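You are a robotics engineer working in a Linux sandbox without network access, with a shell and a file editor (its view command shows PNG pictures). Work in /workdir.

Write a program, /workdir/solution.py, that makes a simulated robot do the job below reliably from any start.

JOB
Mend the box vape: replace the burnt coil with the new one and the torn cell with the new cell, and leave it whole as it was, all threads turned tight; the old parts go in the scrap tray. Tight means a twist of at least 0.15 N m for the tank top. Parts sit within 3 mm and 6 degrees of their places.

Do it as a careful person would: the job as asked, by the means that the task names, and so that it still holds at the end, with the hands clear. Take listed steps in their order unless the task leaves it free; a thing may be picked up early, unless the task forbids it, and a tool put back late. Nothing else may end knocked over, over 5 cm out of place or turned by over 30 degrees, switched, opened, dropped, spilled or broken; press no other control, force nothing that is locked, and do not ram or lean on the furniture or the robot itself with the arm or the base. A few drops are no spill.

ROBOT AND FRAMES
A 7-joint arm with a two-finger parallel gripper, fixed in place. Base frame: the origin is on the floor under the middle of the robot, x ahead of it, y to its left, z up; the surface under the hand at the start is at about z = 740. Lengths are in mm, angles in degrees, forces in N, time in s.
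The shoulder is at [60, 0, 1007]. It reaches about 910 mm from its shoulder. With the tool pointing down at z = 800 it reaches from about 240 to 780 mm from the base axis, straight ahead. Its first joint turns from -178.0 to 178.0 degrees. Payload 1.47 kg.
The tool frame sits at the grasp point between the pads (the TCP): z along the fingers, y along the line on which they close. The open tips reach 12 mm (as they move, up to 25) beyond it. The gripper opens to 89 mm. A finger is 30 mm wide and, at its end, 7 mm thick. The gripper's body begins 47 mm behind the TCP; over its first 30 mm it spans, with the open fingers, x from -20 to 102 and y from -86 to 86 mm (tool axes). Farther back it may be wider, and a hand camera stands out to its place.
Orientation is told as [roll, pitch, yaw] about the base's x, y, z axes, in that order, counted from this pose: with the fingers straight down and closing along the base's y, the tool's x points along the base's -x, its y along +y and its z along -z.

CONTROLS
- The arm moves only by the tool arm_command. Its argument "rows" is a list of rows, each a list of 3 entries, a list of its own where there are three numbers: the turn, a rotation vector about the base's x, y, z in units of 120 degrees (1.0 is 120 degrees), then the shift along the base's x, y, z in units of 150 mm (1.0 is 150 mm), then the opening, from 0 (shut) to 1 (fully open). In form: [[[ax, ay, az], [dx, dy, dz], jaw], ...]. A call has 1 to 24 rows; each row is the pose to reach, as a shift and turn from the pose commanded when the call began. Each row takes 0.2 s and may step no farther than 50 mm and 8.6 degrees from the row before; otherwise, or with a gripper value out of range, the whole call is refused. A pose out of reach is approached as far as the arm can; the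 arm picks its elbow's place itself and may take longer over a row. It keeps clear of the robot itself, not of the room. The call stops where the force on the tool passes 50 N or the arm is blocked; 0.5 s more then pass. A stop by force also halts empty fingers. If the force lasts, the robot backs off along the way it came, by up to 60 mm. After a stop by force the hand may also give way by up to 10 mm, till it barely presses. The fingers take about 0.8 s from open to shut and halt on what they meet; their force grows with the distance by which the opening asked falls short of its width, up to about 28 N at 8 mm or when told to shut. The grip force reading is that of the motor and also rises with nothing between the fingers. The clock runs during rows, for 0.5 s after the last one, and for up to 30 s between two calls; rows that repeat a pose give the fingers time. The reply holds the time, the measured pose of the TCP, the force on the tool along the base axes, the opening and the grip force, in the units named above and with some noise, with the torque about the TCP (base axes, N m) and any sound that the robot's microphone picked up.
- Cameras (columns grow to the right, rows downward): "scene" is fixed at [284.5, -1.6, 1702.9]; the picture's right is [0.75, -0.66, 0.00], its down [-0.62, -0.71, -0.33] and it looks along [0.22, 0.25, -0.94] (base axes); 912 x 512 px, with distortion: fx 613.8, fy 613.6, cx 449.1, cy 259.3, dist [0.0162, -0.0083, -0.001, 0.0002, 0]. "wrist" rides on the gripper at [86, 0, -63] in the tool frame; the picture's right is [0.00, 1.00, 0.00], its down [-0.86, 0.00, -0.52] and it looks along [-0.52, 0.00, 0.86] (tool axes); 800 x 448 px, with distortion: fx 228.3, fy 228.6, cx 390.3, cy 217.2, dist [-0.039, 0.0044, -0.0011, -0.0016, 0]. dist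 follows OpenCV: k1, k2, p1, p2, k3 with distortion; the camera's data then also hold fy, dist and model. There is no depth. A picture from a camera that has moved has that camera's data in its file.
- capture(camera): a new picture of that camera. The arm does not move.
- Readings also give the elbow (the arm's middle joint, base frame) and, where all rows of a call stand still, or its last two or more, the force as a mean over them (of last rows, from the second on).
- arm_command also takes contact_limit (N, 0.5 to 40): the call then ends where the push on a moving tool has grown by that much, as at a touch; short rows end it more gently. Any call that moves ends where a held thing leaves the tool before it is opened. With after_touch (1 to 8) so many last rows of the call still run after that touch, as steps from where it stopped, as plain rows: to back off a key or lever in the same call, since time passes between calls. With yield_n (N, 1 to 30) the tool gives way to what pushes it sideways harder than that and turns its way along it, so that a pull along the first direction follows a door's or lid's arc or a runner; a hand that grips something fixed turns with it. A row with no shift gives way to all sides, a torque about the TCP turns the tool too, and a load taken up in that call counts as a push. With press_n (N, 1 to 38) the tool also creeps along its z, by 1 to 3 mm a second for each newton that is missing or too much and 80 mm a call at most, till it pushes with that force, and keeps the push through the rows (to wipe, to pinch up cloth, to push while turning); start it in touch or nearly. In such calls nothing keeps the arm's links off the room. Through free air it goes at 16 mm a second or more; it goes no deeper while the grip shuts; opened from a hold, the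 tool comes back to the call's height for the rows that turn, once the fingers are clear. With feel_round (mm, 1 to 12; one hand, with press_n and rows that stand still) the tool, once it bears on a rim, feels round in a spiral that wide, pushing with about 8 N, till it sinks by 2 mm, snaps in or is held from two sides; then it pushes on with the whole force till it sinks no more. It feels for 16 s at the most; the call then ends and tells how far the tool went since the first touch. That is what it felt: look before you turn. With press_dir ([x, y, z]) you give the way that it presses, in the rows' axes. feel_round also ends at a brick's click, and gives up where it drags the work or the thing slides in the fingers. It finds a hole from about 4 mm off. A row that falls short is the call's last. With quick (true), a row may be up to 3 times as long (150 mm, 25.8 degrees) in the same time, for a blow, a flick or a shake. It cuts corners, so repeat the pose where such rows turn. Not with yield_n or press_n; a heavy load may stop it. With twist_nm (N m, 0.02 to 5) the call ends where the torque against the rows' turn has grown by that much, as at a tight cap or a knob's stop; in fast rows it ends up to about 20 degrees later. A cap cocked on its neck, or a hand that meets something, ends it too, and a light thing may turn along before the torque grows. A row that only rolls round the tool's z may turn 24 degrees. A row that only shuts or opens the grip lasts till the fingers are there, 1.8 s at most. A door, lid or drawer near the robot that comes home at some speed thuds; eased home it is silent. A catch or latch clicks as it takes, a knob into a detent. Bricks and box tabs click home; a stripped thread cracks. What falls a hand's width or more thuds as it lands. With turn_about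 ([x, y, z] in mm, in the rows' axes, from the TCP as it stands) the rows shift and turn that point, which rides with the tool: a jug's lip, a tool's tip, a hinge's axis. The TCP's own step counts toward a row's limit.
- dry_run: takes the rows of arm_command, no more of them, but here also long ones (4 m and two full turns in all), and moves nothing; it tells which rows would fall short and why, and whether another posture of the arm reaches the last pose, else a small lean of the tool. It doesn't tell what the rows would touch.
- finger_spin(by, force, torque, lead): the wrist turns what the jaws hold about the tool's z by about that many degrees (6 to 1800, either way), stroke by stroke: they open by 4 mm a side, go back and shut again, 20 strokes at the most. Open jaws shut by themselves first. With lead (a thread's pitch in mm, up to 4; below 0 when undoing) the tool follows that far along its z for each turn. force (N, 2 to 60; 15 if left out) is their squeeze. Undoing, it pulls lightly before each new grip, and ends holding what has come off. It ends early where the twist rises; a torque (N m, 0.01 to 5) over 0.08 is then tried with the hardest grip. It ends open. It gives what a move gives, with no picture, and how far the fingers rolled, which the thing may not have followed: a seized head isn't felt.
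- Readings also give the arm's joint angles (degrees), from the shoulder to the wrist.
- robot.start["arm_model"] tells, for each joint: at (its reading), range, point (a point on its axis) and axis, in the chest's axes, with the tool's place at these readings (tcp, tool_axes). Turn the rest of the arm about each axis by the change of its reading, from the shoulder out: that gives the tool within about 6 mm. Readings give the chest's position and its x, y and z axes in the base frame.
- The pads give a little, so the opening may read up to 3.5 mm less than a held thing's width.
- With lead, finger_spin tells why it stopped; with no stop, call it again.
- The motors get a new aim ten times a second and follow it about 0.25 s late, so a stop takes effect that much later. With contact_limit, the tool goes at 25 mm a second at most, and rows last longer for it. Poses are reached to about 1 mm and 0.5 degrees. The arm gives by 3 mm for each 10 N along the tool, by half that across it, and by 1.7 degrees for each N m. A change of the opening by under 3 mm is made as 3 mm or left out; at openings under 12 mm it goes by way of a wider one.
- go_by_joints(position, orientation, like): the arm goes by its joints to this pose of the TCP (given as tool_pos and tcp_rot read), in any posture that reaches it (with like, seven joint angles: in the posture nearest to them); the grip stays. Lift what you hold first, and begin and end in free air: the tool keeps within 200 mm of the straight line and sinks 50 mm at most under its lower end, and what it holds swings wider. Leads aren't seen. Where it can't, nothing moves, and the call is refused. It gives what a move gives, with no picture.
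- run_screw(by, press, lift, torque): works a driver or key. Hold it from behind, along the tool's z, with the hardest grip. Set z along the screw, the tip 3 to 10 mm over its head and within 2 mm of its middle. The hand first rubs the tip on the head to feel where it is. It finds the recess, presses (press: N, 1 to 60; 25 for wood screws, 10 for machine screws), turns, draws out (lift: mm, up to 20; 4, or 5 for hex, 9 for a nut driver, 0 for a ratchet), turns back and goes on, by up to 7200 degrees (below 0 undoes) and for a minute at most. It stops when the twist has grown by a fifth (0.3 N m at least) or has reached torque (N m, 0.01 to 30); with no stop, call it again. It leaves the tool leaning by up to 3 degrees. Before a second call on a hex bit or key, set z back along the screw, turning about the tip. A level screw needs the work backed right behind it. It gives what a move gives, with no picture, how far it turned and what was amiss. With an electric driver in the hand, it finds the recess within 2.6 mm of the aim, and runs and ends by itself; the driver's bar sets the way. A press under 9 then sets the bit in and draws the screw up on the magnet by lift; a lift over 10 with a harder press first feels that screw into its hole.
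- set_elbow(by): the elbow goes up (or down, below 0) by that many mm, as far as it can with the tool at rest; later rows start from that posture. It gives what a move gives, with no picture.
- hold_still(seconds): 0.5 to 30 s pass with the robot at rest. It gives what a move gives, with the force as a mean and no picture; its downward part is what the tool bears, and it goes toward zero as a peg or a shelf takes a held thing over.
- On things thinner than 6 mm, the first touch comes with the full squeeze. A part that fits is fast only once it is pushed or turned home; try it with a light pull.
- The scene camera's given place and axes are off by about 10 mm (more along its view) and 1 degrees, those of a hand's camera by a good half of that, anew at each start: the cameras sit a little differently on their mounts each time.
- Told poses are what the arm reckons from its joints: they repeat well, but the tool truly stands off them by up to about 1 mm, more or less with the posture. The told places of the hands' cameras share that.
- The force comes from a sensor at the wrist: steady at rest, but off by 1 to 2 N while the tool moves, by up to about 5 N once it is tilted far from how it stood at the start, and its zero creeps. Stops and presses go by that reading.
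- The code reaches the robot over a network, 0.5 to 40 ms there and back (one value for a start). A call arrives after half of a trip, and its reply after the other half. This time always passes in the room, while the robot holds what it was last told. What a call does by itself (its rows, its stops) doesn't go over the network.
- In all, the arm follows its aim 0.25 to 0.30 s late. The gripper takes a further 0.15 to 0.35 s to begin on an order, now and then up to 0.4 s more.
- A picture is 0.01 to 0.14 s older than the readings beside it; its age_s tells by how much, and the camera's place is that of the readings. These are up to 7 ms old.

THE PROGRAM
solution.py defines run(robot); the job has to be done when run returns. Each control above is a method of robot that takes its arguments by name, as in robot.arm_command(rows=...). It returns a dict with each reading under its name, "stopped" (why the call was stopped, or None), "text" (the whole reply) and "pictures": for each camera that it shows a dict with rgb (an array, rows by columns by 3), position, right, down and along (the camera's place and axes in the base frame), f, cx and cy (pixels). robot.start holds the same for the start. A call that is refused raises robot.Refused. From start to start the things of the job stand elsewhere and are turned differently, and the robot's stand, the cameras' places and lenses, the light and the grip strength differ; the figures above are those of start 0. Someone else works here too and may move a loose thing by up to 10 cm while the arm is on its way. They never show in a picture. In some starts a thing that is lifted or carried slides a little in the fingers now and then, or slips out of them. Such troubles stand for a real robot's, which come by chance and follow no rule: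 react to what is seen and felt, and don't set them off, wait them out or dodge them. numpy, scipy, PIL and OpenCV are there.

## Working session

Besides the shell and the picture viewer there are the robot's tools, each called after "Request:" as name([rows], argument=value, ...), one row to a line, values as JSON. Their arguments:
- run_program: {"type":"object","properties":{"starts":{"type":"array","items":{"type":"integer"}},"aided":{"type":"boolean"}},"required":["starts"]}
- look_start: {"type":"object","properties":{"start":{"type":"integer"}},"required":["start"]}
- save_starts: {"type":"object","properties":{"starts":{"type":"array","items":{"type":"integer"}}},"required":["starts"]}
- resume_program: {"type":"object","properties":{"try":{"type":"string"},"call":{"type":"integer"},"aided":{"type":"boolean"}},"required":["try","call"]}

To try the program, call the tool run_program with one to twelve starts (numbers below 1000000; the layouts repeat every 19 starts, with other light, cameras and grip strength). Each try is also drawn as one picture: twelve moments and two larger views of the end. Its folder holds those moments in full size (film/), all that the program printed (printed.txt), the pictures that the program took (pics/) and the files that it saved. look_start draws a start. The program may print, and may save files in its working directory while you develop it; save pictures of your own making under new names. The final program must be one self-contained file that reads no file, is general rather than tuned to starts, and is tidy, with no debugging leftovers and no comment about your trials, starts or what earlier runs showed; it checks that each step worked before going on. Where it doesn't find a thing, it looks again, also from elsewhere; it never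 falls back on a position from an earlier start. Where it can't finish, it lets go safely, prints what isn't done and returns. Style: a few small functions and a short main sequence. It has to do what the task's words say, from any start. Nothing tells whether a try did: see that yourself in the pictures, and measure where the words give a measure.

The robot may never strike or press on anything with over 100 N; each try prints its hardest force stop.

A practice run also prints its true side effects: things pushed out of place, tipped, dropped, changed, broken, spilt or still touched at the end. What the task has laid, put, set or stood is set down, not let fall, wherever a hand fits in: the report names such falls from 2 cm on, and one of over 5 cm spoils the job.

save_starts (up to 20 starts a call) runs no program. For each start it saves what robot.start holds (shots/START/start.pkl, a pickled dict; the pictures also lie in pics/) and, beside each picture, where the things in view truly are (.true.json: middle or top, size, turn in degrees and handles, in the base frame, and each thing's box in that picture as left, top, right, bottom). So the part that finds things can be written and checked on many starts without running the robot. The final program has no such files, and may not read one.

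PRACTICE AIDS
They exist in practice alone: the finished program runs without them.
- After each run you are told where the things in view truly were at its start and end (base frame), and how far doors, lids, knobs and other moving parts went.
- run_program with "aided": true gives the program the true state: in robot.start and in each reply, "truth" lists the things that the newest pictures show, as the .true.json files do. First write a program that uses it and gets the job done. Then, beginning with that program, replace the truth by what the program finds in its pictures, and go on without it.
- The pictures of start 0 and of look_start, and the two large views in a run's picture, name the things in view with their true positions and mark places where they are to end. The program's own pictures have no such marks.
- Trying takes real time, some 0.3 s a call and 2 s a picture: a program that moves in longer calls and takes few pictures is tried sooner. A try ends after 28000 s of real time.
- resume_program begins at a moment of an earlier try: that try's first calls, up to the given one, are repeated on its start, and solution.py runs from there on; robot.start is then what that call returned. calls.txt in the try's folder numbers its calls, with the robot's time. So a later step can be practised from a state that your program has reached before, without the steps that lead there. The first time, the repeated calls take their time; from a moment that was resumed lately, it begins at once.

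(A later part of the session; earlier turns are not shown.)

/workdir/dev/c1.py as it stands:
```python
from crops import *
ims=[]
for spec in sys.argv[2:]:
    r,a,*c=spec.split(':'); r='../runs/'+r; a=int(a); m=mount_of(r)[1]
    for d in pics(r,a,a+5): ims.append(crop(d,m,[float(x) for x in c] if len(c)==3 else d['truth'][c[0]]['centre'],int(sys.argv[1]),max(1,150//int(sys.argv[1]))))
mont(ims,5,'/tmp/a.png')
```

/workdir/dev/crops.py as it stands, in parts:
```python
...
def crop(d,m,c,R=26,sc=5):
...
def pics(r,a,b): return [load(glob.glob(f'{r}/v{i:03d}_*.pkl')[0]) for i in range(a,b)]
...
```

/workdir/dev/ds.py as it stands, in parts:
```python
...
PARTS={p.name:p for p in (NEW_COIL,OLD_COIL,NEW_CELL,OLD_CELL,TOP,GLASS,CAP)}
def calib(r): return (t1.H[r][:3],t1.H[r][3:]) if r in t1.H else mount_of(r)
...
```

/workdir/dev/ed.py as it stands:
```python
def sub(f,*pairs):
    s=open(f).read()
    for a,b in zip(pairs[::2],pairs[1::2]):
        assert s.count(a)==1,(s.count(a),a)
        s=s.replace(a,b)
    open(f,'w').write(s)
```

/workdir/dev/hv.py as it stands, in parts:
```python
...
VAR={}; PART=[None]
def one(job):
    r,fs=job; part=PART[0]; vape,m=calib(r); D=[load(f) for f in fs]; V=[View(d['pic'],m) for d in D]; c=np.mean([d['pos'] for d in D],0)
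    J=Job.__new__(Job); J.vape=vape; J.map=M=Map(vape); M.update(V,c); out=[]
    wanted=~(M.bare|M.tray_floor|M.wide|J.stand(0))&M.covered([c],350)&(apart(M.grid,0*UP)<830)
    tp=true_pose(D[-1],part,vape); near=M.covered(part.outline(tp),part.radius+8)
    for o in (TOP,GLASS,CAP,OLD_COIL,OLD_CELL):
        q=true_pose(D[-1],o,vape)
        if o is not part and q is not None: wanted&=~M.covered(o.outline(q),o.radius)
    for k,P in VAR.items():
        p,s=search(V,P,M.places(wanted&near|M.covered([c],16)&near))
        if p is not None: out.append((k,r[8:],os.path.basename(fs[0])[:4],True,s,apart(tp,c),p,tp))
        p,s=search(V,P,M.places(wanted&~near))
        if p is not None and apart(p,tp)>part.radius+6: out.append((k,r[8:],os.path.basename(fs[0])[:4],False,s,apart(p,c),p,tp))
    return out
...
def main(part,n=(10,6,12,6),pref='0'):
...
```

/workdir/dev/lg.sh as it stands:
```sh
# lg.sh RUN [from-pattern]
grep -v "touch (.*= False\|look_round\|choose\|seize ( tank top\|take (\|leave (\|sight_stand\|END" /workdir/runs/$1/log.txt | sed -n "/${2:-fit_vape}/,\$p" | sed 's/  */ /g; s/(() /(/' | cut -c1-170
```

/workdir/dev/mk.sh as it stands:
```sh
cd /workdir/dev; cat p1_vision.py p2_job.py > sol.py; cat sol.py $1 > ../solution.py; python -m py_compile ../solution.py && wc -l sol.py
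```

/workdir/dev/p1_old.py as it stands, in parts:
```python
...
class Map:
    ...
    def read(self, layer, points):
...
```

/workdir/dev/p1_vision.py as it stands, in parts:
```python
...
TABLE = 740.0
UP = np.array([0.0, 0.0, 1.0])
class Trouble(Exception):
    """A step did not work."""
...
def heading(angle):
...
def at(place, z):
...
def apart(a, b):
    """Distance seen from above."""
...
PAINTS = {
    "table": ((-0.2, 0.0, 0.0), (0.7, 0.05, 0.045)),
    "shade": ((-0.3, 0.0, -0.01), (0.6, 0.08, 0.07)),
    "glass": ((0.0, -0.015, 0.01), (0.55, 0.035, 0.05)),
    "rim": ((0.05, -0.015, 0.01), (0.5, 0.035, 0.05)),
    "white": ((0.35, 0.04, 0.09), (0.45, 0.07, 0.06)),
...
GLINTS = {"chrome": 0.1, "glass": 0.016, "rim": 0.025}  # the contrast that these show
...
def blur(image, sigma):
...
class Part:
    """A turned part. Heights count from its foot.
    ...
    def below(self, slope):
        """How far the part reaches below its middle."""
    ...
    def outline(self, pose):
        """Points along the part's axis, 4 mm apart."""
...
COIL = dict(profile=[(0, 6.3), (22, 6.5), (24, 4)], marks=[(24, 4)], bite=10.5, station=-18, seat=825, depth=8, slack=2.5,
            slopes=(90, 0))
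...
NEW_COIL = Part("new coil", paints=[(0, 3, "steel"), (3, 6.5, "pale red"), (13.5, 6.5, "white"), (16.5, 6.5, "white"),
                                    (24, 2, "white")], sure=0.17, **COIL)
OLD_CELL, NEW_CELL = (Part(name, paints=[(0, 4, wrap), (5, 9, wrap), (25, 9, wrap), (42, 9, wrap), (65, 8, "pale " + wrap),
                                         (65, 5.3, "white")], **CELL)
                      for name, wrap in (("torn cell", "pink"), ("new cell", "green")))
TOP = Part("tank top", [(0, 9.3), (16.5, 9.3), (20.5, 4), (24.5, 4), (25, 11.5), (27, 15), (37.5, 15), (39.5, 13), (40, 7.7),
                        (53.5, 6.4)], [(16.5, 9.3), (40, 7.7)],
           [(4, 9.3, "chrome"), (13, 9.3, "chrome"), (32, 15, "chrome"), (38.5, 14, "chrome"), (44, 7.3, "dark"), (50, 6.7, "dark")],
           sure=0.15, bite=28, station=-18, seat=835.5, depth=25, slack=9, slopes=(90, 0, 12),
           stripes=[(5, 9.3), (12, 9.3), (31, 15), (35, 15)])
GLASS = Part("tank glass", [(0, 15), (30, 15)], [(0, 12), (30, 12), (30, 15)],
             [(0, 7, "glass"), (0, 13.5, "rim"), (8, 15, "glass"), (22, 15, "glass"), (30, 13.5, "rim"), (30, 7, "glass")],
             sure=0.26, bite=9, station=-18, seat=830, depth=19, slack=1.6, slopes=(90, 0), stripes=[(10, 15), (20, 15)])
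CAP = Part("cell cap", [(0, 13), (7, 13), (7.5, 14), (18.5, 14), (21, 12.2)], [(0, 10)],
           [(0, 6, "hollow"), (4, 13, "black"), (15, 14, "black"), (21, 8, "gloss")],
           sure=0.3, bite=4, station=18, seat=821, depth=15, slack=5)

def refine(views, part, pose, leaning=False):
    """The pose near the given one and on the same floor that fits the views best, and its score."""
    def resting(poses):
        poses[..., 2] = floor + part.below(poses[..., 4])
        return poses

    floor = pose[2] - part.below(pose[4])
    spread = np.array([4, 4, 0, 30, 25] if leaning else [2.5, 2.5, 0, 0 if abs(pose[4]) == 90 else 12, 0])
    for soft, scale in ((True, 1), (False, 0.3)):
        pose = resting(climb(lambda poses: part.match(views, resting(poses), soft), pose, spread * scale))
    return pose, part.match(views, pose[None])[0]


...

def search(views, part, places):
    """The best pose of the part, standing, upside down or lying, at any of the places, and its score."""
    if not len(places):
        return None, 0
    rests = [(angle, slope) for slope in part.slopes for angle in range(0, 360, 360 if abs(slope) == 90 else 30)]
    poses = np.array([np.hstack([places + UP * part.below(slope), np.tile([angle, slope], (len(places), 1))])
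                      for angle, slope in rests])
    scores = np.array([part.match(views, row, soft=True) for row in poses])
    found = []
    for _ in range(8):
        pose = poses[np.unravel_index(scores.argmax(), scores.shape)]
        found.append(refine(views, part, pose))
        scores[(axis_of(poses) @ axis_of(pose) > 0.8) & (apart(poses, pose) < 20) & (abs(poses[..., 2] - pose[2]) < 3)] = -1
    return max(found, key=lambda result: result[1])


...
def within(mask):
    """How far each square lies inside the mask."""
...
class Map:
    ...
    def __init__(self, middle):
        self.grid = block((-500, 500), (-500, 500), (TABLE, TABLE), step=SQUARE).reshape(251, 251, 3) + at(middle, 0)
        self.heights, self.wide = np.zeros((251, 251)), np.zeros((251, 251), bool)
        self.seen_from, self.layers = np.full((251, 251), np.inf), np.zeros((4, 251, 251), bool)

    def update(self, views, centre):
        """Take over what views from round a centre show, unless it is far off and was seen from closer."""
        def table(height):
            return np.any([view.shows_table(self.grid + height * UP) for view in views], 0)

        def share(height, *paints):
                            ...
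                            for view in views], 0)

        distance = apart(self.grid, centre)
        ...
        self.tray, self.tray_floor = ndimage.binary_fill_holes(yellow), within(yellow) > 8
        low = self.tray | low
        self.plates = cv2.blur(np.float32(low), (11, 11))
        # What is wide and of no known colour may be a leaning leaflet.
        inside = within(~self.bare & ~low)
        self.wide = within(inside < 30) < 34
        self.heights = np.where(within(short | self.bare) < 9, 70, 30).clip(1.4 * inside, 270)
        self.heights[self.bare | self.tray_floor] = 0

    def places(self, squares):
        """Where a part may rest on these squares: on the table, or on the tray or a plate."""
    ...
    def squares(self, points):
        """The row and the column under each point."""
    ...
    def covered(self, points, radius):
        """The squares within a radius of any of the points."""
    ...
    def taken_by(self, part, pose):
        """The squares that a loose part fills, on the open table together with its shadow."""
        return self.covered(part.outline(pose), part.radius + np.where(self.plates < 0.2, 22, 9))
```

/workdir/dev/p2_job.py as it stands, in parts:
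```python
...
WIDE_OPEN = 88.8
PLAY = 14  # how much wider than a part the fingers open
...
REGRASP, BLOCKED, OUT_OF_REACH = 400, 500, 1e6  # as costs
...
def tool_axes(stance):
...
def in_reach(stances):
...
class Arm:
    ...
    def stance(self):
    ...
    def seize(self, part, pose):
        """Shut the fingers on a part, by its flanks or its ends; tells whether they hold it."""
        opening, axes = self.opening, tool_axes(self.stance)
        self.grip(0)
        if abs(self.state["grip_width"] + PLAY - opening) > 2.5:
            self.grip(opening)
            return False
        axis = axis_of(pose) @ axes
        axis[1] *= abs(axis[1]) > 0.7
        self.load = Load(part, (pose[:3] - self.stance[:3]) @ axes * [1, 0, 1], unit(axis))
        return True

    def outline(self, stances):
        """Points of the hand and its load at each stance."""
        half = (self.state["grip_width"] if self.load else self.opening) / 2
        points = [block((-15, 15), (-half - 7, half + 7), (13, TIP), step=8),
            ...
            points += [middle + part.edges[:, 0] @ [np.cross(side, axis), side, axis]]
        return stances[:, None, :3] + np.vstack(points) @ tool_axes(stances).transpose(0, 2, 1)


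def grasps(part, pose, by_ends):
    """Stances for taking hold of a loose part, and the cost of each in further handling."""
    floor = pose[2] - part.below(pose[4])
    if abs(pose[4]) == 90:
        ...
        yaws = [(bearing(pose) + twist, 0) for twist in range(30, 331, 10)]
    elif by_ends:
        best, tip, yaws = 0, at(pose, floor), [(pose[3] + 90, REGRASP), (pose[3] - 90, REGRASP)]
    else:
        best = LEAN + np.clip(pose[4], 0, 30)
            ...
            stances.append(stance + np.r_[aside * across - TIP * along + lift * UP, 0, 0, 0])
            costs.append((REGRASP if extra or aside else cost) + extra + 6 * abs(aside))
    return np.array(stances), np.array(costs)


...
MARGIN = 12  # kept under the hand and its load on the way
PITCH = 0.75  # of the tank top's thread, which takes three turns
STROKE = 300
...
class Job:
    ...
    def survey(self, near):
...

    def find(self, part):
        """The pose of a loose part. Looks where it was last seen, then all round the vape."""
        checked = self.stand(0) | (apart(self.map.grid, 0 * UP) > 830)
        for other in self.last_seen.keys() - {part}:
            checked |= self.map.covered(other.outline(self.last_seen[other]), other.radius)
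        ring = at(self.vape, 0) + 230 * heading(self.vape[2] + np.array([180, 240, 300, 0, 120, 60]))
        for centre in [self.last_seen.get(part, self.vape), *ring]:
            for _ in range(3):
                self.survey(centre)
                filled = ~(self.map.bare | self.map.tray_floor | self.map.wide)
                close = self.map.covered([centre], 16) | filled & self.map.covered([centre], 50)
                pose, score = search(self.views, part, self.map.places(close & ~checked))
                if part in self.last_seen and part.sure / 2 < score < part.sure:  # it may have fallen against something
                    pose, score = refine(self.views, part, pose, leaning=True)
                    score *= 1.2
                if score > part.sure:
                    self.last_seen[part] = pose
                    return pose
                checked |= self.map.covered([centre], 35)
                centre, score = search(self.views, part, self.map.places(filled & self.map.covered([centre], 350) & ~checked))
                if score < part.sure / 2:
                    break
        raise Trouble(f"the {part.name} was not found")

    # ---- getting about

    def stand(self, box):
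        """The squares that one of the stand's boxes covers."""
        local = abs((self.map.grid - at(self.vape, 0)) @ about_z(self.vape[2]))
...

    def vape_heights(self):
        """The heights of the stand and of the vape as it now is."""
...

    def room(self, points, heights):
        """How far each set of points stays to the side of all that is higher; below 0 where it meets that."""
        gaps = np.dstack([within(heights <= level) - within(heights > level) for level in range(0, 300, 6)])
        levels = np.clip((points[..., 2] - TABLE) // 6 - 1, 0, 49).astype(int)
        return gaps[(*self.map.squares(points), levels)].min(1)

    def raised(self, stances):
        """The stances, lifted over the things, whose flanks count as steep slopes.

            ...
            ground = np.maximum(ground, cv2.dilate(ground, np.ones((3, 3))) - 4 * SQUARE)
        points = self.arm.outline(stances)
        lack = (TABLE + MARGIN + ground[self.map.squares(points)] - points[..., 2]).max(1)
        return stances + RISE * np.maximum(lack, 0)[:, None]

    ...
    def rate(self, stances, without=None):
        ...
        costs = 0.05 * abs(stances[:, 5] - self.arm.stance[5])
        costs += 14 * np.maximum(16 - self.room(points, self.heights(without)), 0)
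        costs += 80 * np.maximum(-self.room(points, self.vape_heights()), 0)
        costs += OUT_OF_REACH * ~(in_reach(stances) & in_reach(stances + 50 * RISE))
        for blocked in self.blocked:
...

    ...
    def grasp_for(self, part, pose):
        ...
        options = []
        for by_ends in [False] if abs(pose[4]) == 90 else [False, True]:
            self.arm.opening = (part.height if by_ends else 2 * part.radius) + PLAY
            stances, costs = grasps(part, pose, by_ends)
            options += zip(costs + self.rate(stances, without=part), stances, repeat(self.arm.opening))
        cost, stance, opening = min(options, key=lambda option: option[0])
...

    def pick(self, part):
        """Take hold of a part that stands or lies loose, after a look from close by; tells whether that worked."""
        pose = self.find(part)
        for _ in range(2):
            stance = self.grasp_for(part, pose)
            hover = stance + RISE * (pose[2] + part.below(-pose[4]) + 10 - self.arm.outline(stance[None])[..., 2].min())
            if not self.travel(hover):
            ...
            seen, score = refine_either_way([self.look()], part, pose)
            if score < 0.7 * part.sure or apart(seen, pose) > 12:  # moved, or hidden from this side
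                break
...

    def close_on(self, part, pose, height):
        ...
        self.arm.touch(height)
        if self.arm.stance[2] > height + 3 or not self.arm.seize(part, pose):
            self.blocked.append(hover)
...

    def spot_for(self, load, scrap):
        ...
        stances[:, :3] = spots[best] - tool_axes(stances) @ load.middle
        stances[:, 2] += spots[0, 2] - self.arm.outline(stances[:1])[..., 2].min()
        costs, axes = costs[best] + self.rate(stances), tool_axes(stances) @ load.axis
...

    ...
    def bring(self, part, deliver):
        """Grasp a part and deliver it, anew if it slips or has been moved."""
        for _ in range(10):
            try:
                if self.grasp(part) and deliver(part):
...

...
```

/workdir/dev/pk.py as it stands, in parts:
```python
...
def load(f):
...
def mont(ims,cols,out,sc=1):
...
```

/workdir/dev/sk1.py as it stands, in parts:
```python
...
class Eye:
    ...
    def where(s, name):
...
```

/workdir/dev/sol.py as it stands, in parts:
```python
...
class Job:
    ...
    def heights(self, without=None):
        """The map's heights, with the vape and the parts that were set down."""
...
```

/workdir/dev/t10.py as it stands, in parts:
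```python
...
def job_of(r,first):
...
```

View /tmp/a.png

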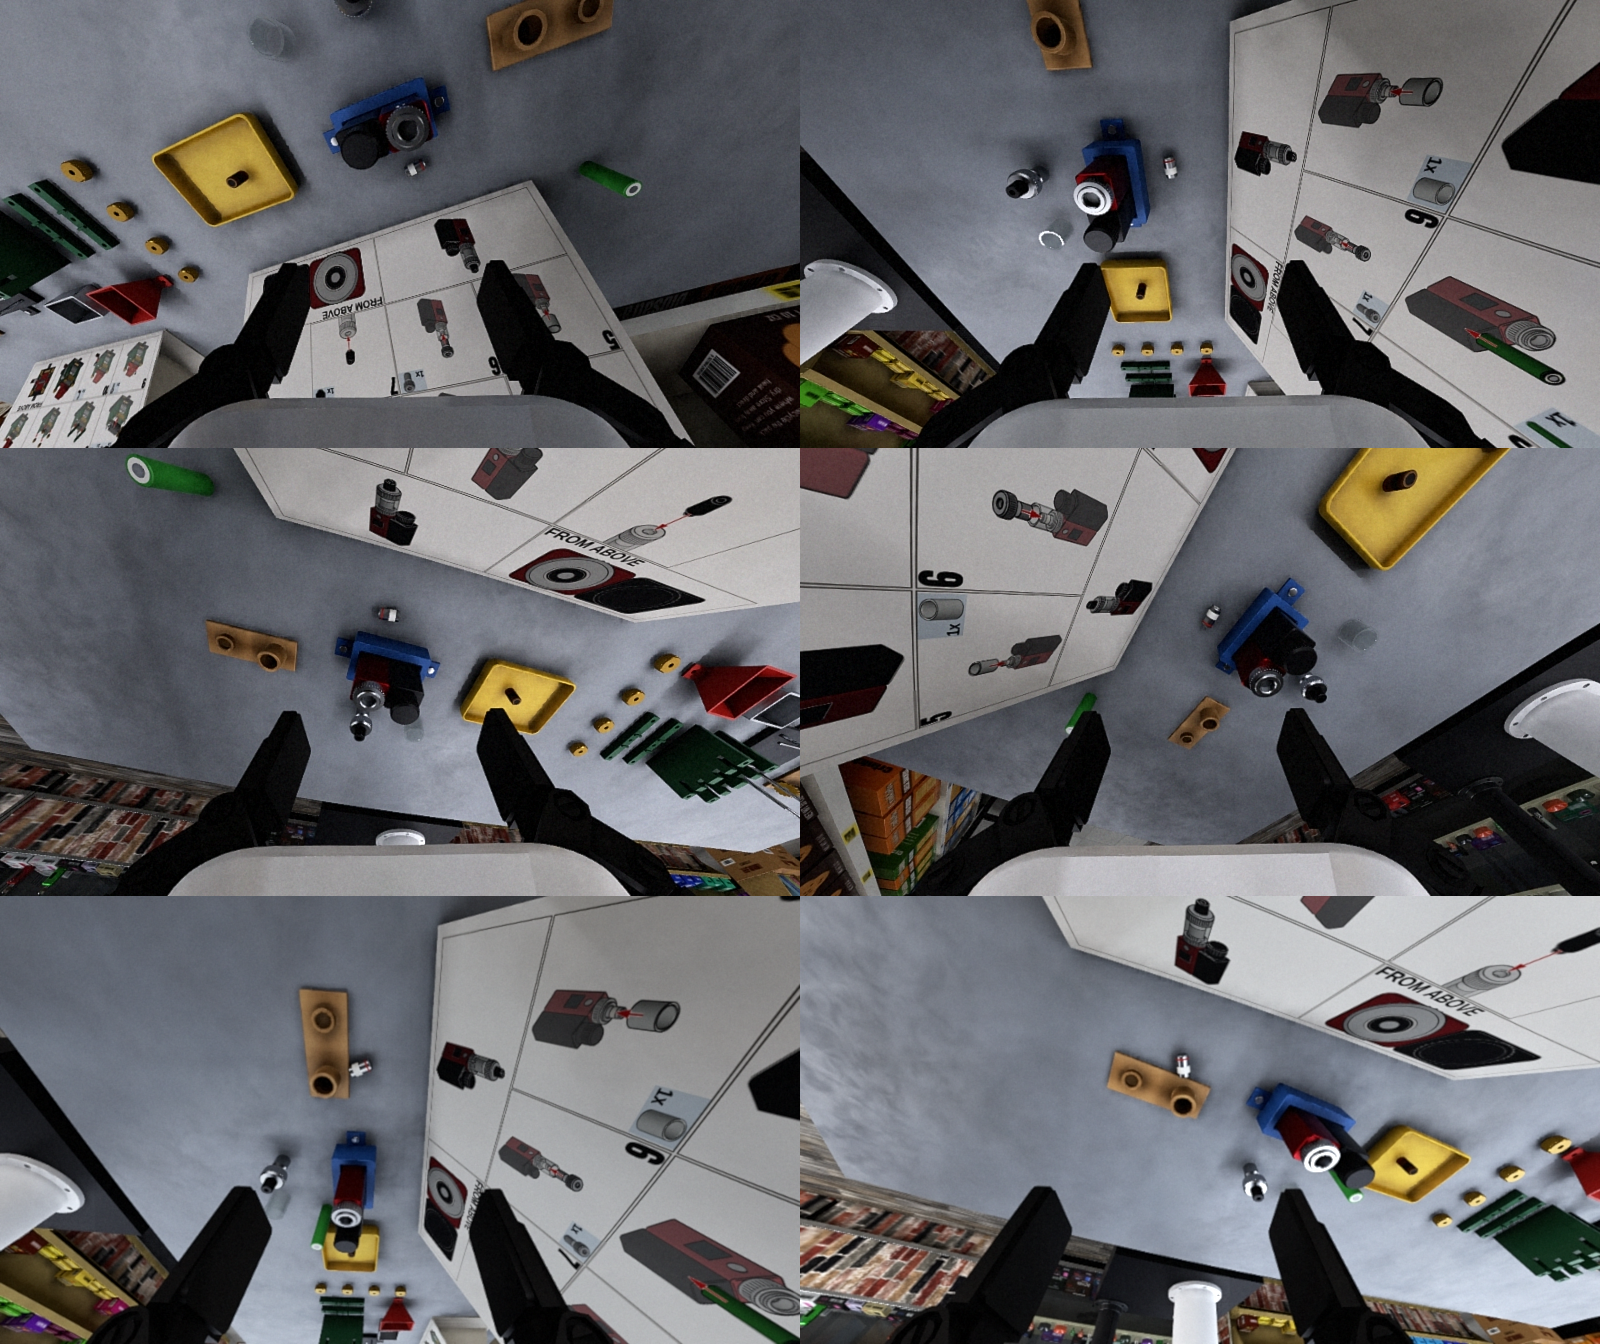

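```bash
cd /workdir/dev; sh lg.sh 038_start2 "#208" | head -5; python - <<'EOF'
from t10 import *
for r in ('038_start2','038_start6','038_start1','038_start8'):
    j,ds=job_of('../runs/'+r,2); T=ds[-1]['truth']
    print(r,{k:v for k,v in T['vape leaflet'].items() if k!='box'})
    if r.endswith('2'):
        print(T['spares holder']); print(T['scrap tray'])
        for y in (190,):
            P=np.array([[x,y,0] for x in range(680,900,12)]); print(np.c_[P[:,0],j.map.heights[j.map.squares(P)],j.map.wide[j.map.squares(P)]].round().T)
EOF
```

```text
#208 t=368.8 v59 grasp_for ( new coil [628.8 188.6 746.5 275.3 0. ]) = [637.8 189.4 766.2 0. 0. 185.3] 
#212 t=379.7 v60 refine (new coil [628.8 188.6 746.5 275.3 0. ]) = ([628.6 190.7 746.5 276.2 0. ] 0.08) err [ 0.6 0.7 -0.5] tilt 90
#212 t=379.7 v60 refine (new coil [628.8 188.6 746.5 455.3 0. ]) = ([628.7 185.6 746.5 449.8 0. ] 0.05) err [ 0.7 -4.4 -0.5] tilt 90
#212 t=379.7 v60 pick ( new coil) = False 
#224 t=399.5 v65 search (new coil [155]) = ([627.7 190.5 746.5 279.3 0. ] 0.29) err [-0.3 0.5 -0.5] tilt 90
038_start2 {'name': 'vape leaflet', 'centre': [793.0, 111.0, 873.0], 'size': [420.0, 193.0, 265.0], 'yaw': -88.0, 'tilt': 0, 'foot_top_z': [740.0, 1005.0]}
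{'name': 'spares holder', 'centre': [540.0, 345.0, 753.0], 'size': [110.0, 45.0, 27.0], 'yaw': -90.0, 'tilt': 0, 'foot_top_z': [740.0, 767.0]}
{'name': 'scrap tray', 'centre': [560.0, -15.0, 750.0], 'size': [130.0, 100.0, 20.0], 'yaw': -90.0, 'tilt': 0, 'foot_top_z': [740.0, 760.0]}
[[680. 692. 704. 716. 728. 740. 752. 764. 776. 788. 800. 812. 824. 836.
  848. 860. 872. 884. 896.]
 [  0.  70.  70.  70.  70.  78.  90. 112. 123. 146. 157. 179. 190. 213.
  224. 246. 258. 270. 270.]
 [  0.   1.   1.   1.   1.   1.   1.   1.   1.   1.   1.   1.   1.   1.
    1.   1.   1.   1.   1.]]
038_start6 {'name': 'vape leaflet', 'centre': [753.0, 155.0, 873.0], 'size': [420.0, 193.0, 265.0], 'yaw': -84.0, 'tilt': 0, 'foot_top_z': [740.0, 1005.0]}
038_start1 {'name': 'vape leaflet', 'centre': [889.0, 84.0, 873.0], 'size': [420.0, 193.0, 265.0], 'yaw': -100.0, 'tilt': 0, 'foot_top_z': [740.0, 1005.0]}
038_start8 {'name': 'vape leaflet', 'centre': [621.0, 677.0, 873.0], 'size': [420.0, 193.0, 265.0], 'yaw': -61.0, 'tilt': 0, 'foot_top_z': [740.0, 1005.0]}
```

```bash
cd /workdir/dev; cat > e23.py <<'EOF'
from ed import sub
sub('p1_vision.py',
'''        self.heights, self.wide = np.zeros((251, 251)), np.zeros((251, 251), bool)
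''','''        self.heights, self.leaflet, self.wide = np.zeros((251, 251)), np.zeros((251, 251)), np.zeros((251, 251), bool)
''',
'''        low = self.tray | low
        self.plates = cv2.blur(np.float32(low), (11, 11))
''','''        self.low = self.tray | low
        self.plates = cv2.blur(np.float32(self.low), (11, 11))
''',
'''        inside = within(~self.bare & ~low)
        self.wide = within(inside < 30) < 34
        self.heights = np.where(within(short | self.bare) < 9, 70, 30).clip(1.4 * inside, 270)
''' if False else '''        inside = within(~self.bare & ~low)
''','''        inside = within(~self.bare & ~self.low)
''',
'''        self.heights = np.where(within(short | self.bare) < 9, 70, 30).clip(1.4 * inside, 270)
''','''        self.leaflet = np.clip(1.9 * (inside - 10), 0, 270) * self.wide
        self.heights = np.where(within(short | self.bare) < 9, 70, 30).clip(self.leaflet)
''',
'''part.radius + np.where(self.plates < 0.2, 22, 9))
''','''part.radius + np.where(self.plates < 0.2, 22, 9)) & ~self.low

    def room(self, pieces, heights):
        """How far each set of points stays to the side of all that is as high; below 0 where it meets that."""
        levels = np.unique(np.ceil(heights / 4) * 4)
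        gaps = np.dstack([within(heights <= level) - within(heights > level) for level in levels])
        under = [np.searchsorted(levels[1:], points[..., 2] - TABLE) for points in pieces]
        return np.array([gaps[(*self.squares(points), level)].min(1) for points, level in zip(pieces, under)])
''')
sub('p2_job.py',
'''    def room(self, points, heights):
        """How far each set of points stays to the side of all that is higher; below 0 where it meets that."""
        gaps = np.dstack([within(heights <= level) - within(heights > level) for level in range(0, 300, 6)])
        levels = np.clip((points[..., 2] - TABLE) // 6 - 1, 0, 49).astype(int)
        return gaps[(*self.map.squares(points), levels)].min(1)

''','',
'''    def outline(self, stances):
        """Points of the hand and its load at each stance."""
''','''    def pieces(self, stances):
        """Points of each piece of the hand and of its load, at each stance."""
''',
'''        return stances[:, None, :3] + np.vstack(points) @ tool_axes(stances).transpose(0, 2, 1)
''','''        return [stances[:, None, :3] + each @ tool_axes(stances).transpose(0, 2, 1) for each in points]

    def lowest(self, stance):
        return min(piece[..., 2].min() for piece in self.pieces(stance[None]))
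''',
'''        points = self.arm.outline(stances)
        lack''','''        points = np.hstack(self.arm.pieces(stances))
        lack''',
'''        points = self.arm.outline(stances)
        costs = 0.05''','''        pieces = self.arm.pieces(stances)
        costs = 0.05''',
'''        costs += 14 * np.maximum(16 - self.room(points, self.heights(without)), 0)
        costs += 80 * np.maximum(-self.room(points, self.vape_heights()), 0)
''','''        costs += 7 * (16 - self.map.room(pieces, self.heights(without))).clip(0).sum(0)
        costs += 80 * (-self.map.room(pieces, self.vape_heights() + self.map.leaflet)).clip(0).sum(0)
''',
'self.arm.outline(stance[None])[..., 2].min()','self.arm.lowest(stance)',
'self.arm.outline(stances[:1])[..., 2].min()','self.arm.lowest(stances[0])',
'''        if abs(self.state["grip_width"] + PLAY - opening) > 2.5:
''','''        width = self.state["grip_width"]
        if not min(2 * part.radius, opening - PLAY) - 2.5 < width < opening - PLAY + 4:
''',
'''        axis[1] *= abs(axis[1]) > 0.7
''','''        axis[1] *= abs(axis[1]) > 0.7 or width > 2 * part.radius + 2.5  # the pads square up a part by its flanks
''',
'''"""Shut the fingers on a part, by its flanks or its ends; tells whether they hold it."""''','''"""Shut the fingers on a part; tells whether they hold it."""''',
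'''def grasps(part, pose, by_ends):
    """Stances for taking hold of a loose part, and the cost of each in further handling."""
''','''def grasps(part, pose, skew):
    """Stances for taking hold of a loose part, and the cost of each in further handling.

    A lying part is taken by its flanks at a skew of 0, and by its ends at one of 90.
    """
''',
'''    elif by_ends:
        best, tip, yaws = 0, at(pose, floor), [(pose[3] + 90, REGRASP), (pose[3] - 90, REGRASP)]
''','''    elif skew:
        best, tip = 0, at(pose, floor)
        yaws = [(pose[3] + turn, REGRASP + 5 * min(skew, 90 - skew)) for turn in (skew, -skew, 180 + skew, 180 - skew)]
''',
'''(REGRASP if extra or aside else cost) + extra''','''max(cost, REGRASP * bool(extra or aside)) + extra''',
'''        for by_ends in [False] if abs(pose[4]) == 90 else [False, True]:
            self.arm.opening = (part.height if by_ends else 2 * part.radius) + PLAY
            stances, costs = grasps(part, pose, by_ends)
''','''        for skew in (0,) if abs(pose[4]) == 90 else (0, 18, 36, 72, 90):
            self.arm.opening = min(heading(skew) @ [2 * part.radius, part.height, 0] + PLAY, WIDE_OPEN)
            stances, costs = grasps(part, pose, skew)
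''',
'score < 0.7 * part.sure','score < 0.45 * part.sure',
'self.arm.stance[2] > height + 3 or','self.arm.stance[2] > height + 4.5 or',
'''        for centre in [self.last_seen.get(part, self.vape), *ring]:
''','''        leaning = [(None, 0)]
        for centre in [self.last_seen.get(part, self.vape), *ring]:
''',
'''                if part in self.last_seen and part.sure / 2 < score < part.sure:  # it may have fallen against something
                    pose, score = refine(self.views, part, pose, leaning=True)
                    score *= 1.2
                if score > part.sure:
                    self.last_seen[part] = pose
                    return pose
''','''                if score > part.sure:
                    return pose
                if score > part.sure / 2 and part in self.last_seen:  # it may have fallen against something
                    leaning.append(refine(self.views, part, pose, leaning=True))
''',
'''                    break
        raise Trouble(f"the {part.name} was not found")
''','''                    break
            pose, score = max(leaning, key=lambda result: result[1])
            if score > 0.85 * part.sure:
                return pose
        raise Trouble(f"the {part.name} was not found")
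''',
'''        pose = self.find(part)
        for _''','''        pose = self.last_seen[part] = self.find(part)
        for _''')
EOF
python e23.py; sh mk.sh; cat > t19.py <<'EOF'
# share of lying poses near the vape with a grasp that is clear of the vape and the leaflet
from t10 import *
j,ds=job_of('../runs/038_start2',2); rs=np.random.default_rng(1); H=j.vape_heights()+j.map.leaflet
for part,slope,fitted in ((NEW_COIL,0,[CAP]),(TOP,12,[CAP,GLASS]),(GLASS,0,[CAP,NEW_COIL]),(NEW_CELL,0,[TOP]),(CAP,0,[TOP]),(CAP,90,[TOP]),(NEW_COIL,90,[CAP])):
    j.fitted={p:0 for p in fitted}; H=j.vape_heights()+j.map.leaflet; P=[]
    while len(P)<150:
        p=np.r_[at(j.vape,740+part.below(slope))+np.r_[rs.uniform(-130,130,2),0],rs.uniform(0,360),slope]
        if apart(p,j.vape)<130 and not (j.map.covered(part.outline(p),part.radius-3)&((H>0)|j.map.wide)).any(): P.append(p)
    out={}
    for skew in (0,) if slope==90 else (0,18,36,54,72,90):
        j.arm.opening=min(heading(skew)@[2*part.radius,part.height,0]+PLAY,88.8)
        S=[grasps(part,p,skew)[0] for p in P]; idx=np.repeat(np.arange(len(P)),[len(s) for s in S]); S=np.vstack(S)
        ok=np.concatenate([(j.map.room(j.arm.pieces(s),H).min(0)>=-4)&in_reach(s) for s in np.array_split(S,len(S)//4000+1)])
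        out[skew]=np.bincount(idx,ok)>0
    f=lambda ks:round(np.any([out[k] for k in ks if k in out],0).mean(),2)
    print(part.name,slope,f([0,90]),f([0,18,72,90]),f([0,18,36,72,90]),f(out))
EOF
time python t19.py
```

```text
1085 sol.py
new coil 0 0.95 0.99 1.0 1.0
tank top 12 0.91 0.97 0.98 0.98
tank glass 0 0.94 0.98 0.99 0.99
new cell 0 0.96 0.99 0.99 0.99
cell cap 0 0.94 0.99 0.99 0.99
cell cap 90 0.97 0.97 0.97 0.97
new coil 90 1.0 1.0 1.0 1.0
real	1m39.161s
user	1m34.925s
sys	0m4.235s
```

```bash
cd /workdir/dev; python - <<'EOF'
from ed import sub
sub('p1_vision.py','points[..., 2] - TABLE) for','points[..., 2] - TABLE - 2) for',
'def refine(views, part, pose, leaning=False):','def refine(views, part, pose):',
'np.array([4, 4, 0, 30, 25] if leaning else [2.5, 2.5, 0, 0 if abs(pose[4]) == 90 else 12, 0])','np.array([2.5, 2.5, 0, 0 if abs(pose[4]) == 90 else 12, 0 if pose[4] in part.slopes else 10])',
'''def search(views, part, places):
    """The best pose of the part, standing, upside down or lying, at any of the places, and its score."""''',
'''def search(views, part, places, slopes=None):
    """The best pose of the part at any of the places, at rest or at the given slopes, and its score."""''',
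'for slope in part.slopes for angle','for slope in slopes or part.slopes for angle')
sub('p2_job.py','leaning.append(refine(self.views, part, pose, leaning=True))','leaning.append(search(self.views, part, self.map.places(self.map.covered([pose], 15)), (-45, -20, 20, 45)))')
EOF
sh mk.sh; cat > t20.py <<'EOF'
from t10 import *
r='../runs/038_start7'
for first,c in ((33,[444.5,122.2,752]),(39,[448,123,752]),(44,[728,142,746])):
    j,ds=job_of(r,first); print(ds[-1]['truth']['new coil'])
    print(search(j.views,NEW_COIL,j.map.places(j.map.covered([np.array(c)],15)),(-45,-20,20,45)))
EOF
python t20.py; python c1.py 30 "038_start7:33:new coil" "038_start7:44:728:142:746"
```

```text
1085 sol.py
{'name': 'new coil', 'centre': [451.0, 124.0, 757.0], 'size': [13.0, 13.0, 24.0], 'yaw': -48.0, 'tilt': 39, 'foot_top_z': [742.0, 772.0]}
(array([447.29538885, 123.22583475, 757.17144465, 197.7241999 ,
        75.9322189 ]), np.float64(0.21761871926577056))
{'name': 'new coil', 'centre': [451.0, 124.0, 757.0], 'size': [13.0, 13.0, 24.0], 'yaw': -48.0, 'tilt': 39, 'foot_top_z': [742.0, 772.0]}
(array([450.02342069, 122.68195196, 757.52831825, 190.19409101,
        58.82619816]), np.float64(0.2616028099206599))
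{'name': 'new coil', 'centre': [451.0, 124.0, 757.0], 'size': [13.0, 13.0, 24.0], 'yaw': -48.0, 'tilt': 39, 'foot_top_z': [742.0, 772.0]}
(array([726.2148364 , 144.78882921, 752.34691922,  81.74048781,
       -59.01581955]), np.float64(0.18968970116668946))
```

View /tmp/a.png

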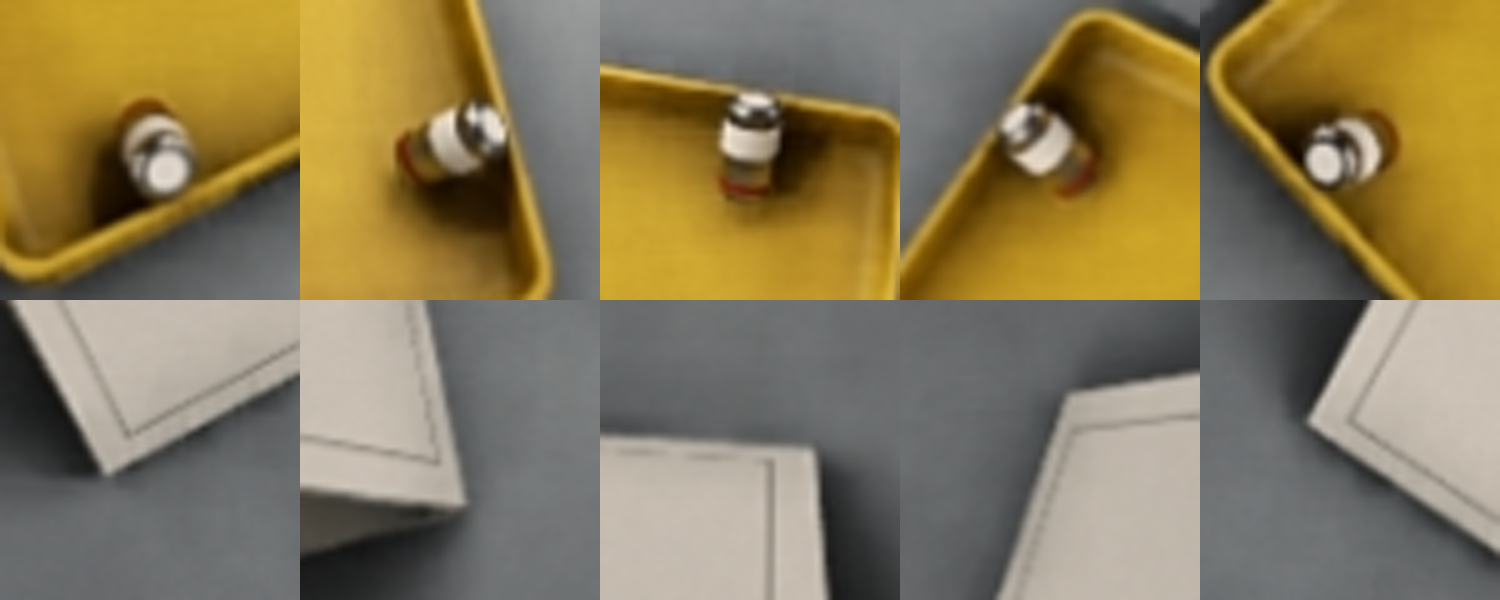

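```bash
cd /workdir/dev; python - <<'EOF'
from ed import sub
s=open('p2_job.py').read()
a=s.index('    def find(self, part):'); b=s.index('    # ---- getting about')
s=s[:a]+'''    def find(self, part):
        """The pose of a loose part. Looks where it was last seen, then all round the vape."""
        checked, doubtful = self.stand(0) | (apart(self.map.grid, 0 * UP) > 830), []
        for other in self.last_seen.keys() - {part}:
            checked |= self.map.covered(other.outline(self.last_seen[other]), other.radius)
        ring = at(self.vape, 0) + 230 * heading(self.vape[2] + np.array([180, 240, 300, 0, 120, 60]))
        for centre in [self.last_seen.get(part, self.vape), *ring]:
            for _ in range(3):
                self.survey(centre)
                close = self.map.covered([centre], 16) | self.map.filled & self.map.covered([centre], 50)
                pose, score = search(self.views, part, self.map.places(close & ~checked))
                failed_grasps = sum(apart(stance, pose) < 40 for stance in self.blocked)
                if score * 0.85 ** failed_grasps > part.sure:
                    return pose
                doubtful.append((pose, score))
                if part.sure / 2 < score < part.sure and part in self.last_seen:  # it may have fallen against something
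                    doubtful.append(search(self.views, part, self.map.places(self.map.covered([pose], 15)), LEANING))
                checked |= self.map.covered([centre], 35) | self.map.covered([pose], 20)
                farther = self.map.filled & self.map.covered([centre], 350)
                centre, score = search(self.views, part, self.map.places(farther & ~checked))
                if score < part.sure / 2:
                    break
            pose, score = max(doubtful, key=lambda result: result[1])
            if score > part.sure:
                return pose
        raise Trouble(f"the {part.name} was not found")

'''+s[b:]
open('p2_job.py','w').write(s)
sub('p2_job.py','''        for _ in range(10):
            try:''','''        self.blocked = []
        for _ in range(16):
            try:''','''PITCH = 0.75''','''LEANING = (-45, -20, 20, 45)  # slopes of a part that rests against something
PITCH = 0.75''')
sub('p1_vision.py','''        return None, 0
    rests''','''        return np.zeros(5), 0
    rests''','''        self.heights[self.bare | self.tray_floor] = 0
''','''        self.heights[self.bare | self.tray_floor] = 0
        self.filled = (self.heights > 0) & (self.leaflet < 10)
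''')
sub('hv.py','wanted=~(M.bare|M.tray_floor|M.wide|J.stand(0))','wanted=M.filled&~J.stand(0)')
EOF
sh mk.sh; cat > h2.py <<'EOF'
from hv import *
for n in sys.argv[1:]:
    VAR.clear(); VAR[n+' sure %.2f'%PARTS[n].sure]=PARTS[n]; main(PARTS[n],(10,4,8,6),'030')
EOF
time python h2.py "new coil" "tank top" "tank glass" "cell cap" "new cell"
```

```text
1089 sol.py
== new coil sure 0.17
   L near 19<164 22/3.9<46 26 27 28 29 30<179 30<172 32<180 32<178
   L far  23<175 27/5.3<37 27<37 28
   S near 28 29 31 33 33 34 35 36
   S far  30 32 32 32 40 45
   false 21@185 19@187 18@340 18@150 17@241 16@196 16@122 16@185 16@195 16@327
== tank top sure 0.15
   L near 25/3.8<10 26 27 28 30 30 30 31 33 34
   L far  22 23 25 31
   S near 37 39 43 45 51
   S far  30 30 33 35 35 36 36 38 38
   false 14@208 14@338 13@194 13@304 11@106 11@332 10@92 10@191 10@225 10@171
== tank glass sure 0.26
   L near 30/4.1 40 41 43 47/3.1
   L far  35 35 36 38 41
   S near 36 37 41 46 47 49 52
   S far  23 27 34 35 37 37 41
   false 20@230 20@38 20@337 19@59 19@97 18@224 17@152 15@98 14@86 14@91
== cell cap sure 0.30
   L near 38<177 39 44<90 50<179 51<178 53<179 54 55<178 56<180 58<180
   L far  38<90
   S near 35 51 54 56 68 71 72
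   S far  53 54 66 66 67 68 75
   false 18@366 14@276 13@55 13@251 12@104 12@143 12@296 12@64 12@331 12@346
== new cell sure 0.17
   L near 36/4.0<180 47 48 51 52 54<180 54 54 56<179
   L far  35 51 53<180
   S near 46 46 50 51 51 53
   S far  26 29 42 43 43 44 52 53
   false 8@130 7@65 4@16 4@83 3@15 3@15 3@20 2@182
real	4m52.954s
user	9m28.937s
sys	0m2.778s
```

```bash
cd /workdir/dev; python h2.py "new coil" >/dev/null; cat > c2.py <<'EOF'
from ov import *
R=pickle.load(open('/tmp/Rh.pkl','rb')); part=PARTS[sys.argv[1]]; ims=[]
F=sorted([x for x in R if not x[3]],key=lambda x:-x[4])[:3]+sorted([x for x in R if x[3] and x[5]<70 and x[7][4]<45],key=lambda x:x[4])[:3]
for k,r,f,ok,s,dist,p,tp in F:
    print(r,f,ok,round(s,2),p.round(),tp.round()); r='../runs/'+r
    for d in pics(r,int(f[1:]),int(f[1:])+5): ims.append(crop(d,calib(r)[1],p[:3],22,5))
mont(ims,5,'/tmp/b.png')
EOF
python c2.py "new coil"
```

```text
035_start51 v007 False 0.21 [734.  30. 746. 112.   0.] [508.  71. 752.   0.  90.]
038_start6 v049 False 0.19 [670.  67. 746.  98.   0.] [576. 229. 746.  27.   0.]
038_start0 v050 False 0.18 [504. -58. 746. 274.   0.] [376. 254. 746. -61.   0.]
038_start5 v056 True 0.19 [469. 202. 746. 147.   0.] [470. 203. 746. -17.   0.]
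038_start11 v033 True 0.22 [524. 225. 746. 109.   0.] [ 528.  225.  746. -205.    0.]
038_start2 v038 True 0.26 [628. 190. 746. 279.   0.] [628. 190. 746. -83.   0.]
```

View /tmp/b.png

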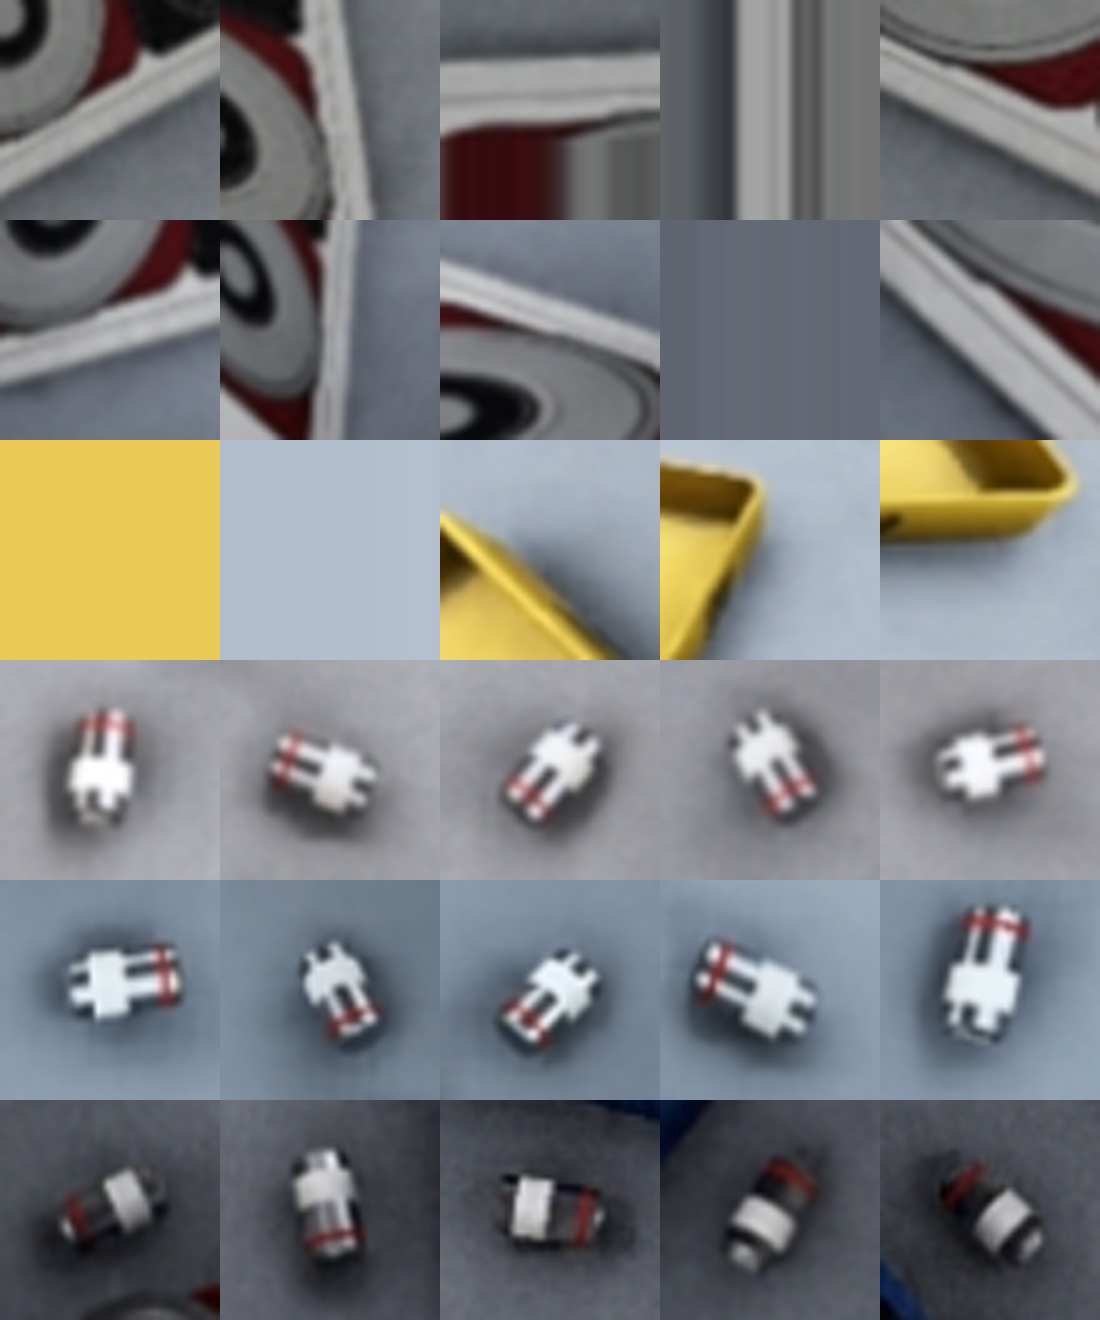

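```bash
cd /workdir/dev; cat > h3.py <<'EOF'
from hv import *
def C(marks,paints,stripes=(),profile=COIL['profile']): return Part("new coil",profile,marks,paints,sure=.3,bite=9,station=0,seat=0,depth=0,slack=0,slopes=(90,0),stripes=stripes)
PAINTS['ring']=((-0.6,0.45,0.2),(0.7,0.2,0.22))
P0=[(0,3,"steel"),(3,6.5,"pale red"),(13.5,6.5,"white"),(16.5,6.5,"white"),(24,2,"white")]
P1=[(0,3,"steel"),(3,6.5,"ring"),(13.5,6.5,"white"),(16.5,6.5,"white"),(21.5,5.5,"chrome"),(24,2,"white")]
P2=[(3,6.5,"ring"),(8,6.3,"chrome"),(15,6.5,"white"),(24,2,"chrome")]
M0=[(24,4)]; M1=[(24,4),(11.5,6.5),(18.5,6.5)]; PR=[(0,6),(11.5,6),(11.6,6.5),(18.5,6.5),(22,5.7),(24,4)]
VAR.update(a=C(M1,P0,[(8,6.3)]),b=C(M1,P1,[(8,6.3)]),c=C(M1,P2,[(8,6.3)]),d=C(M1+[(2,6.3),(4.5,6.3)],P1,[(8,6.3)]))
main(NEW_COIL,(10,4,6,6),'030')
EOF
time python h3.py
```

```text
== a
   L near 21<172 21 28 28 30 31 32<179 33<178 33<179 34<179
   L far  21/6.1<30 22<32 24<166 27
   S near 29 30 33 33 34 36
   S far  30 31 31 32 40 45
   false 21@185 21@190 20@196 18@330 18@348 17@240 17@126 16@195 16@149 15@233
== b
   L near 19/4.5<10 25<179 31 33 33 33 34<179 35<179 36<178 37<180
   L far  20/5.1<29 21<31 27<174 29
   S near 27 28 29 30 30 34
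   S far  30 31 31 32 42 44
   false 21@185 19@188 17@351 17@124 17@329 16@186 16@253 16@193 15@322 15@231
== c
   L near 28<7 29 30<179 31 31 32<177 32 33<177 34<178 34<179
   L far  26<178 26 27 28
   S near 19 21 22 22 26 30
   S far  19/6.1 19 29 29 31 32
   false 14@231 13@245 13@144 12@245 12@195 12@49 12@174 12@334 12@203 11@122
== d
   L near 20/5.5<6 21/3.0<174 21<179 26<7 28 28 28<179 31 31<179 32<179
   L far  19<31 19<30 23<176 27
   S near 26 27 27 28 29 33
   S far  28 31 31 31 43 43
   false 19@185 17@289 16@350 16@124 15@224 15@253 14@342 14@336 14@231 14@181
real	2m27.624s
user	4m48.429s
sys	0m0.676s
```

```bash
cd /workdir/dev; cat > h3.py <<'EOF'
from hv import *
def C(marks,paints,stripes=(),profile=COIL['profile']): return Part("new coil",profile,marks,paints,sure=.3,bite=9,station=0,seat=0,depth=0,slack=0,slopes=(90,0),stripes=stripes)
PAINTS['ring']=((-0.6,0.42,0.2),(0.7,0.2,0.22))
PAINTS['w2']=((0.35,0.04,0.09),(0.5,0.08,0.08)); GLINTS['w2']=0.1
PAINTS['s2']=((-0.3,0.03,0.05),(0.9,0.14,0.2)); GLINTS['s2']=0.12
P2=[(3,6.5,"ring"),(8,6.3,"chrome"),(15,6.5,"white"),(24,2,"w2")]
P3=[(3,6.5,"ring"),(8,6.3,"s2"),(15,6.5,"w2"),(24,2,"w2")]
P4=[(3,6.5,"ring"),(15,6.5,"w2"),(24,2,"w2")]
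M1=[(24,4),(11.5,6.5),(18.5,6.5)]
VAR.update(e=C(M1,P2,[(8,6.3)]),f=C(M1,P3,[(8,6.3)]),g=C(M1,P4,[(8,6.3)]))
main(NEW_COIL,(12,4,12,10),'030')
EOF
time python h3.py
```

```text
== e
   L near 22/2.8 23 29 30<179 30 31 31 32<178 34<180 34<178 35<180
   L far  24<171 26 26<177 27 28
   S near 26 26 28 28 29 29 30 30 30 33 37 42 45
   S far  12 29 30 30 30 31 35 35 40
   false 19@185 15@124 15@268 15@231 14@197 13@195 12@225 12@149 12@350 12@246
== f
   L near 25 27<5 31 32 33<179 33 34<179 35 36<178 37<180 38<180
   L far  25 28<177 28<178 30 32
   S near 26 28 28 29 29 30 31 31 31 34 37 43 46
   S far  14 33 33 33 34 35 39 40 42
   false 20@185 17@265 16@121 16@197 15@231 13@225 13@358 13@252 12@349 12@150
== g
   L near 27 29<5 29<179 32 32 32 33 34<179 35<180 36<178 37<180
   L far  26<178 26 27<175 31 33
   S near 26 28 28 29 29 30 31 31 31 34 37 43 46
   S far  14 32 32 32 35 37 39 42 44
   false 19@185 16@124 15@198 15@289 15@183 13@181 12@231 12@355 12@223 11@350
real	3m5.483s
user	4m44.053s
sys	0m1.008s
```

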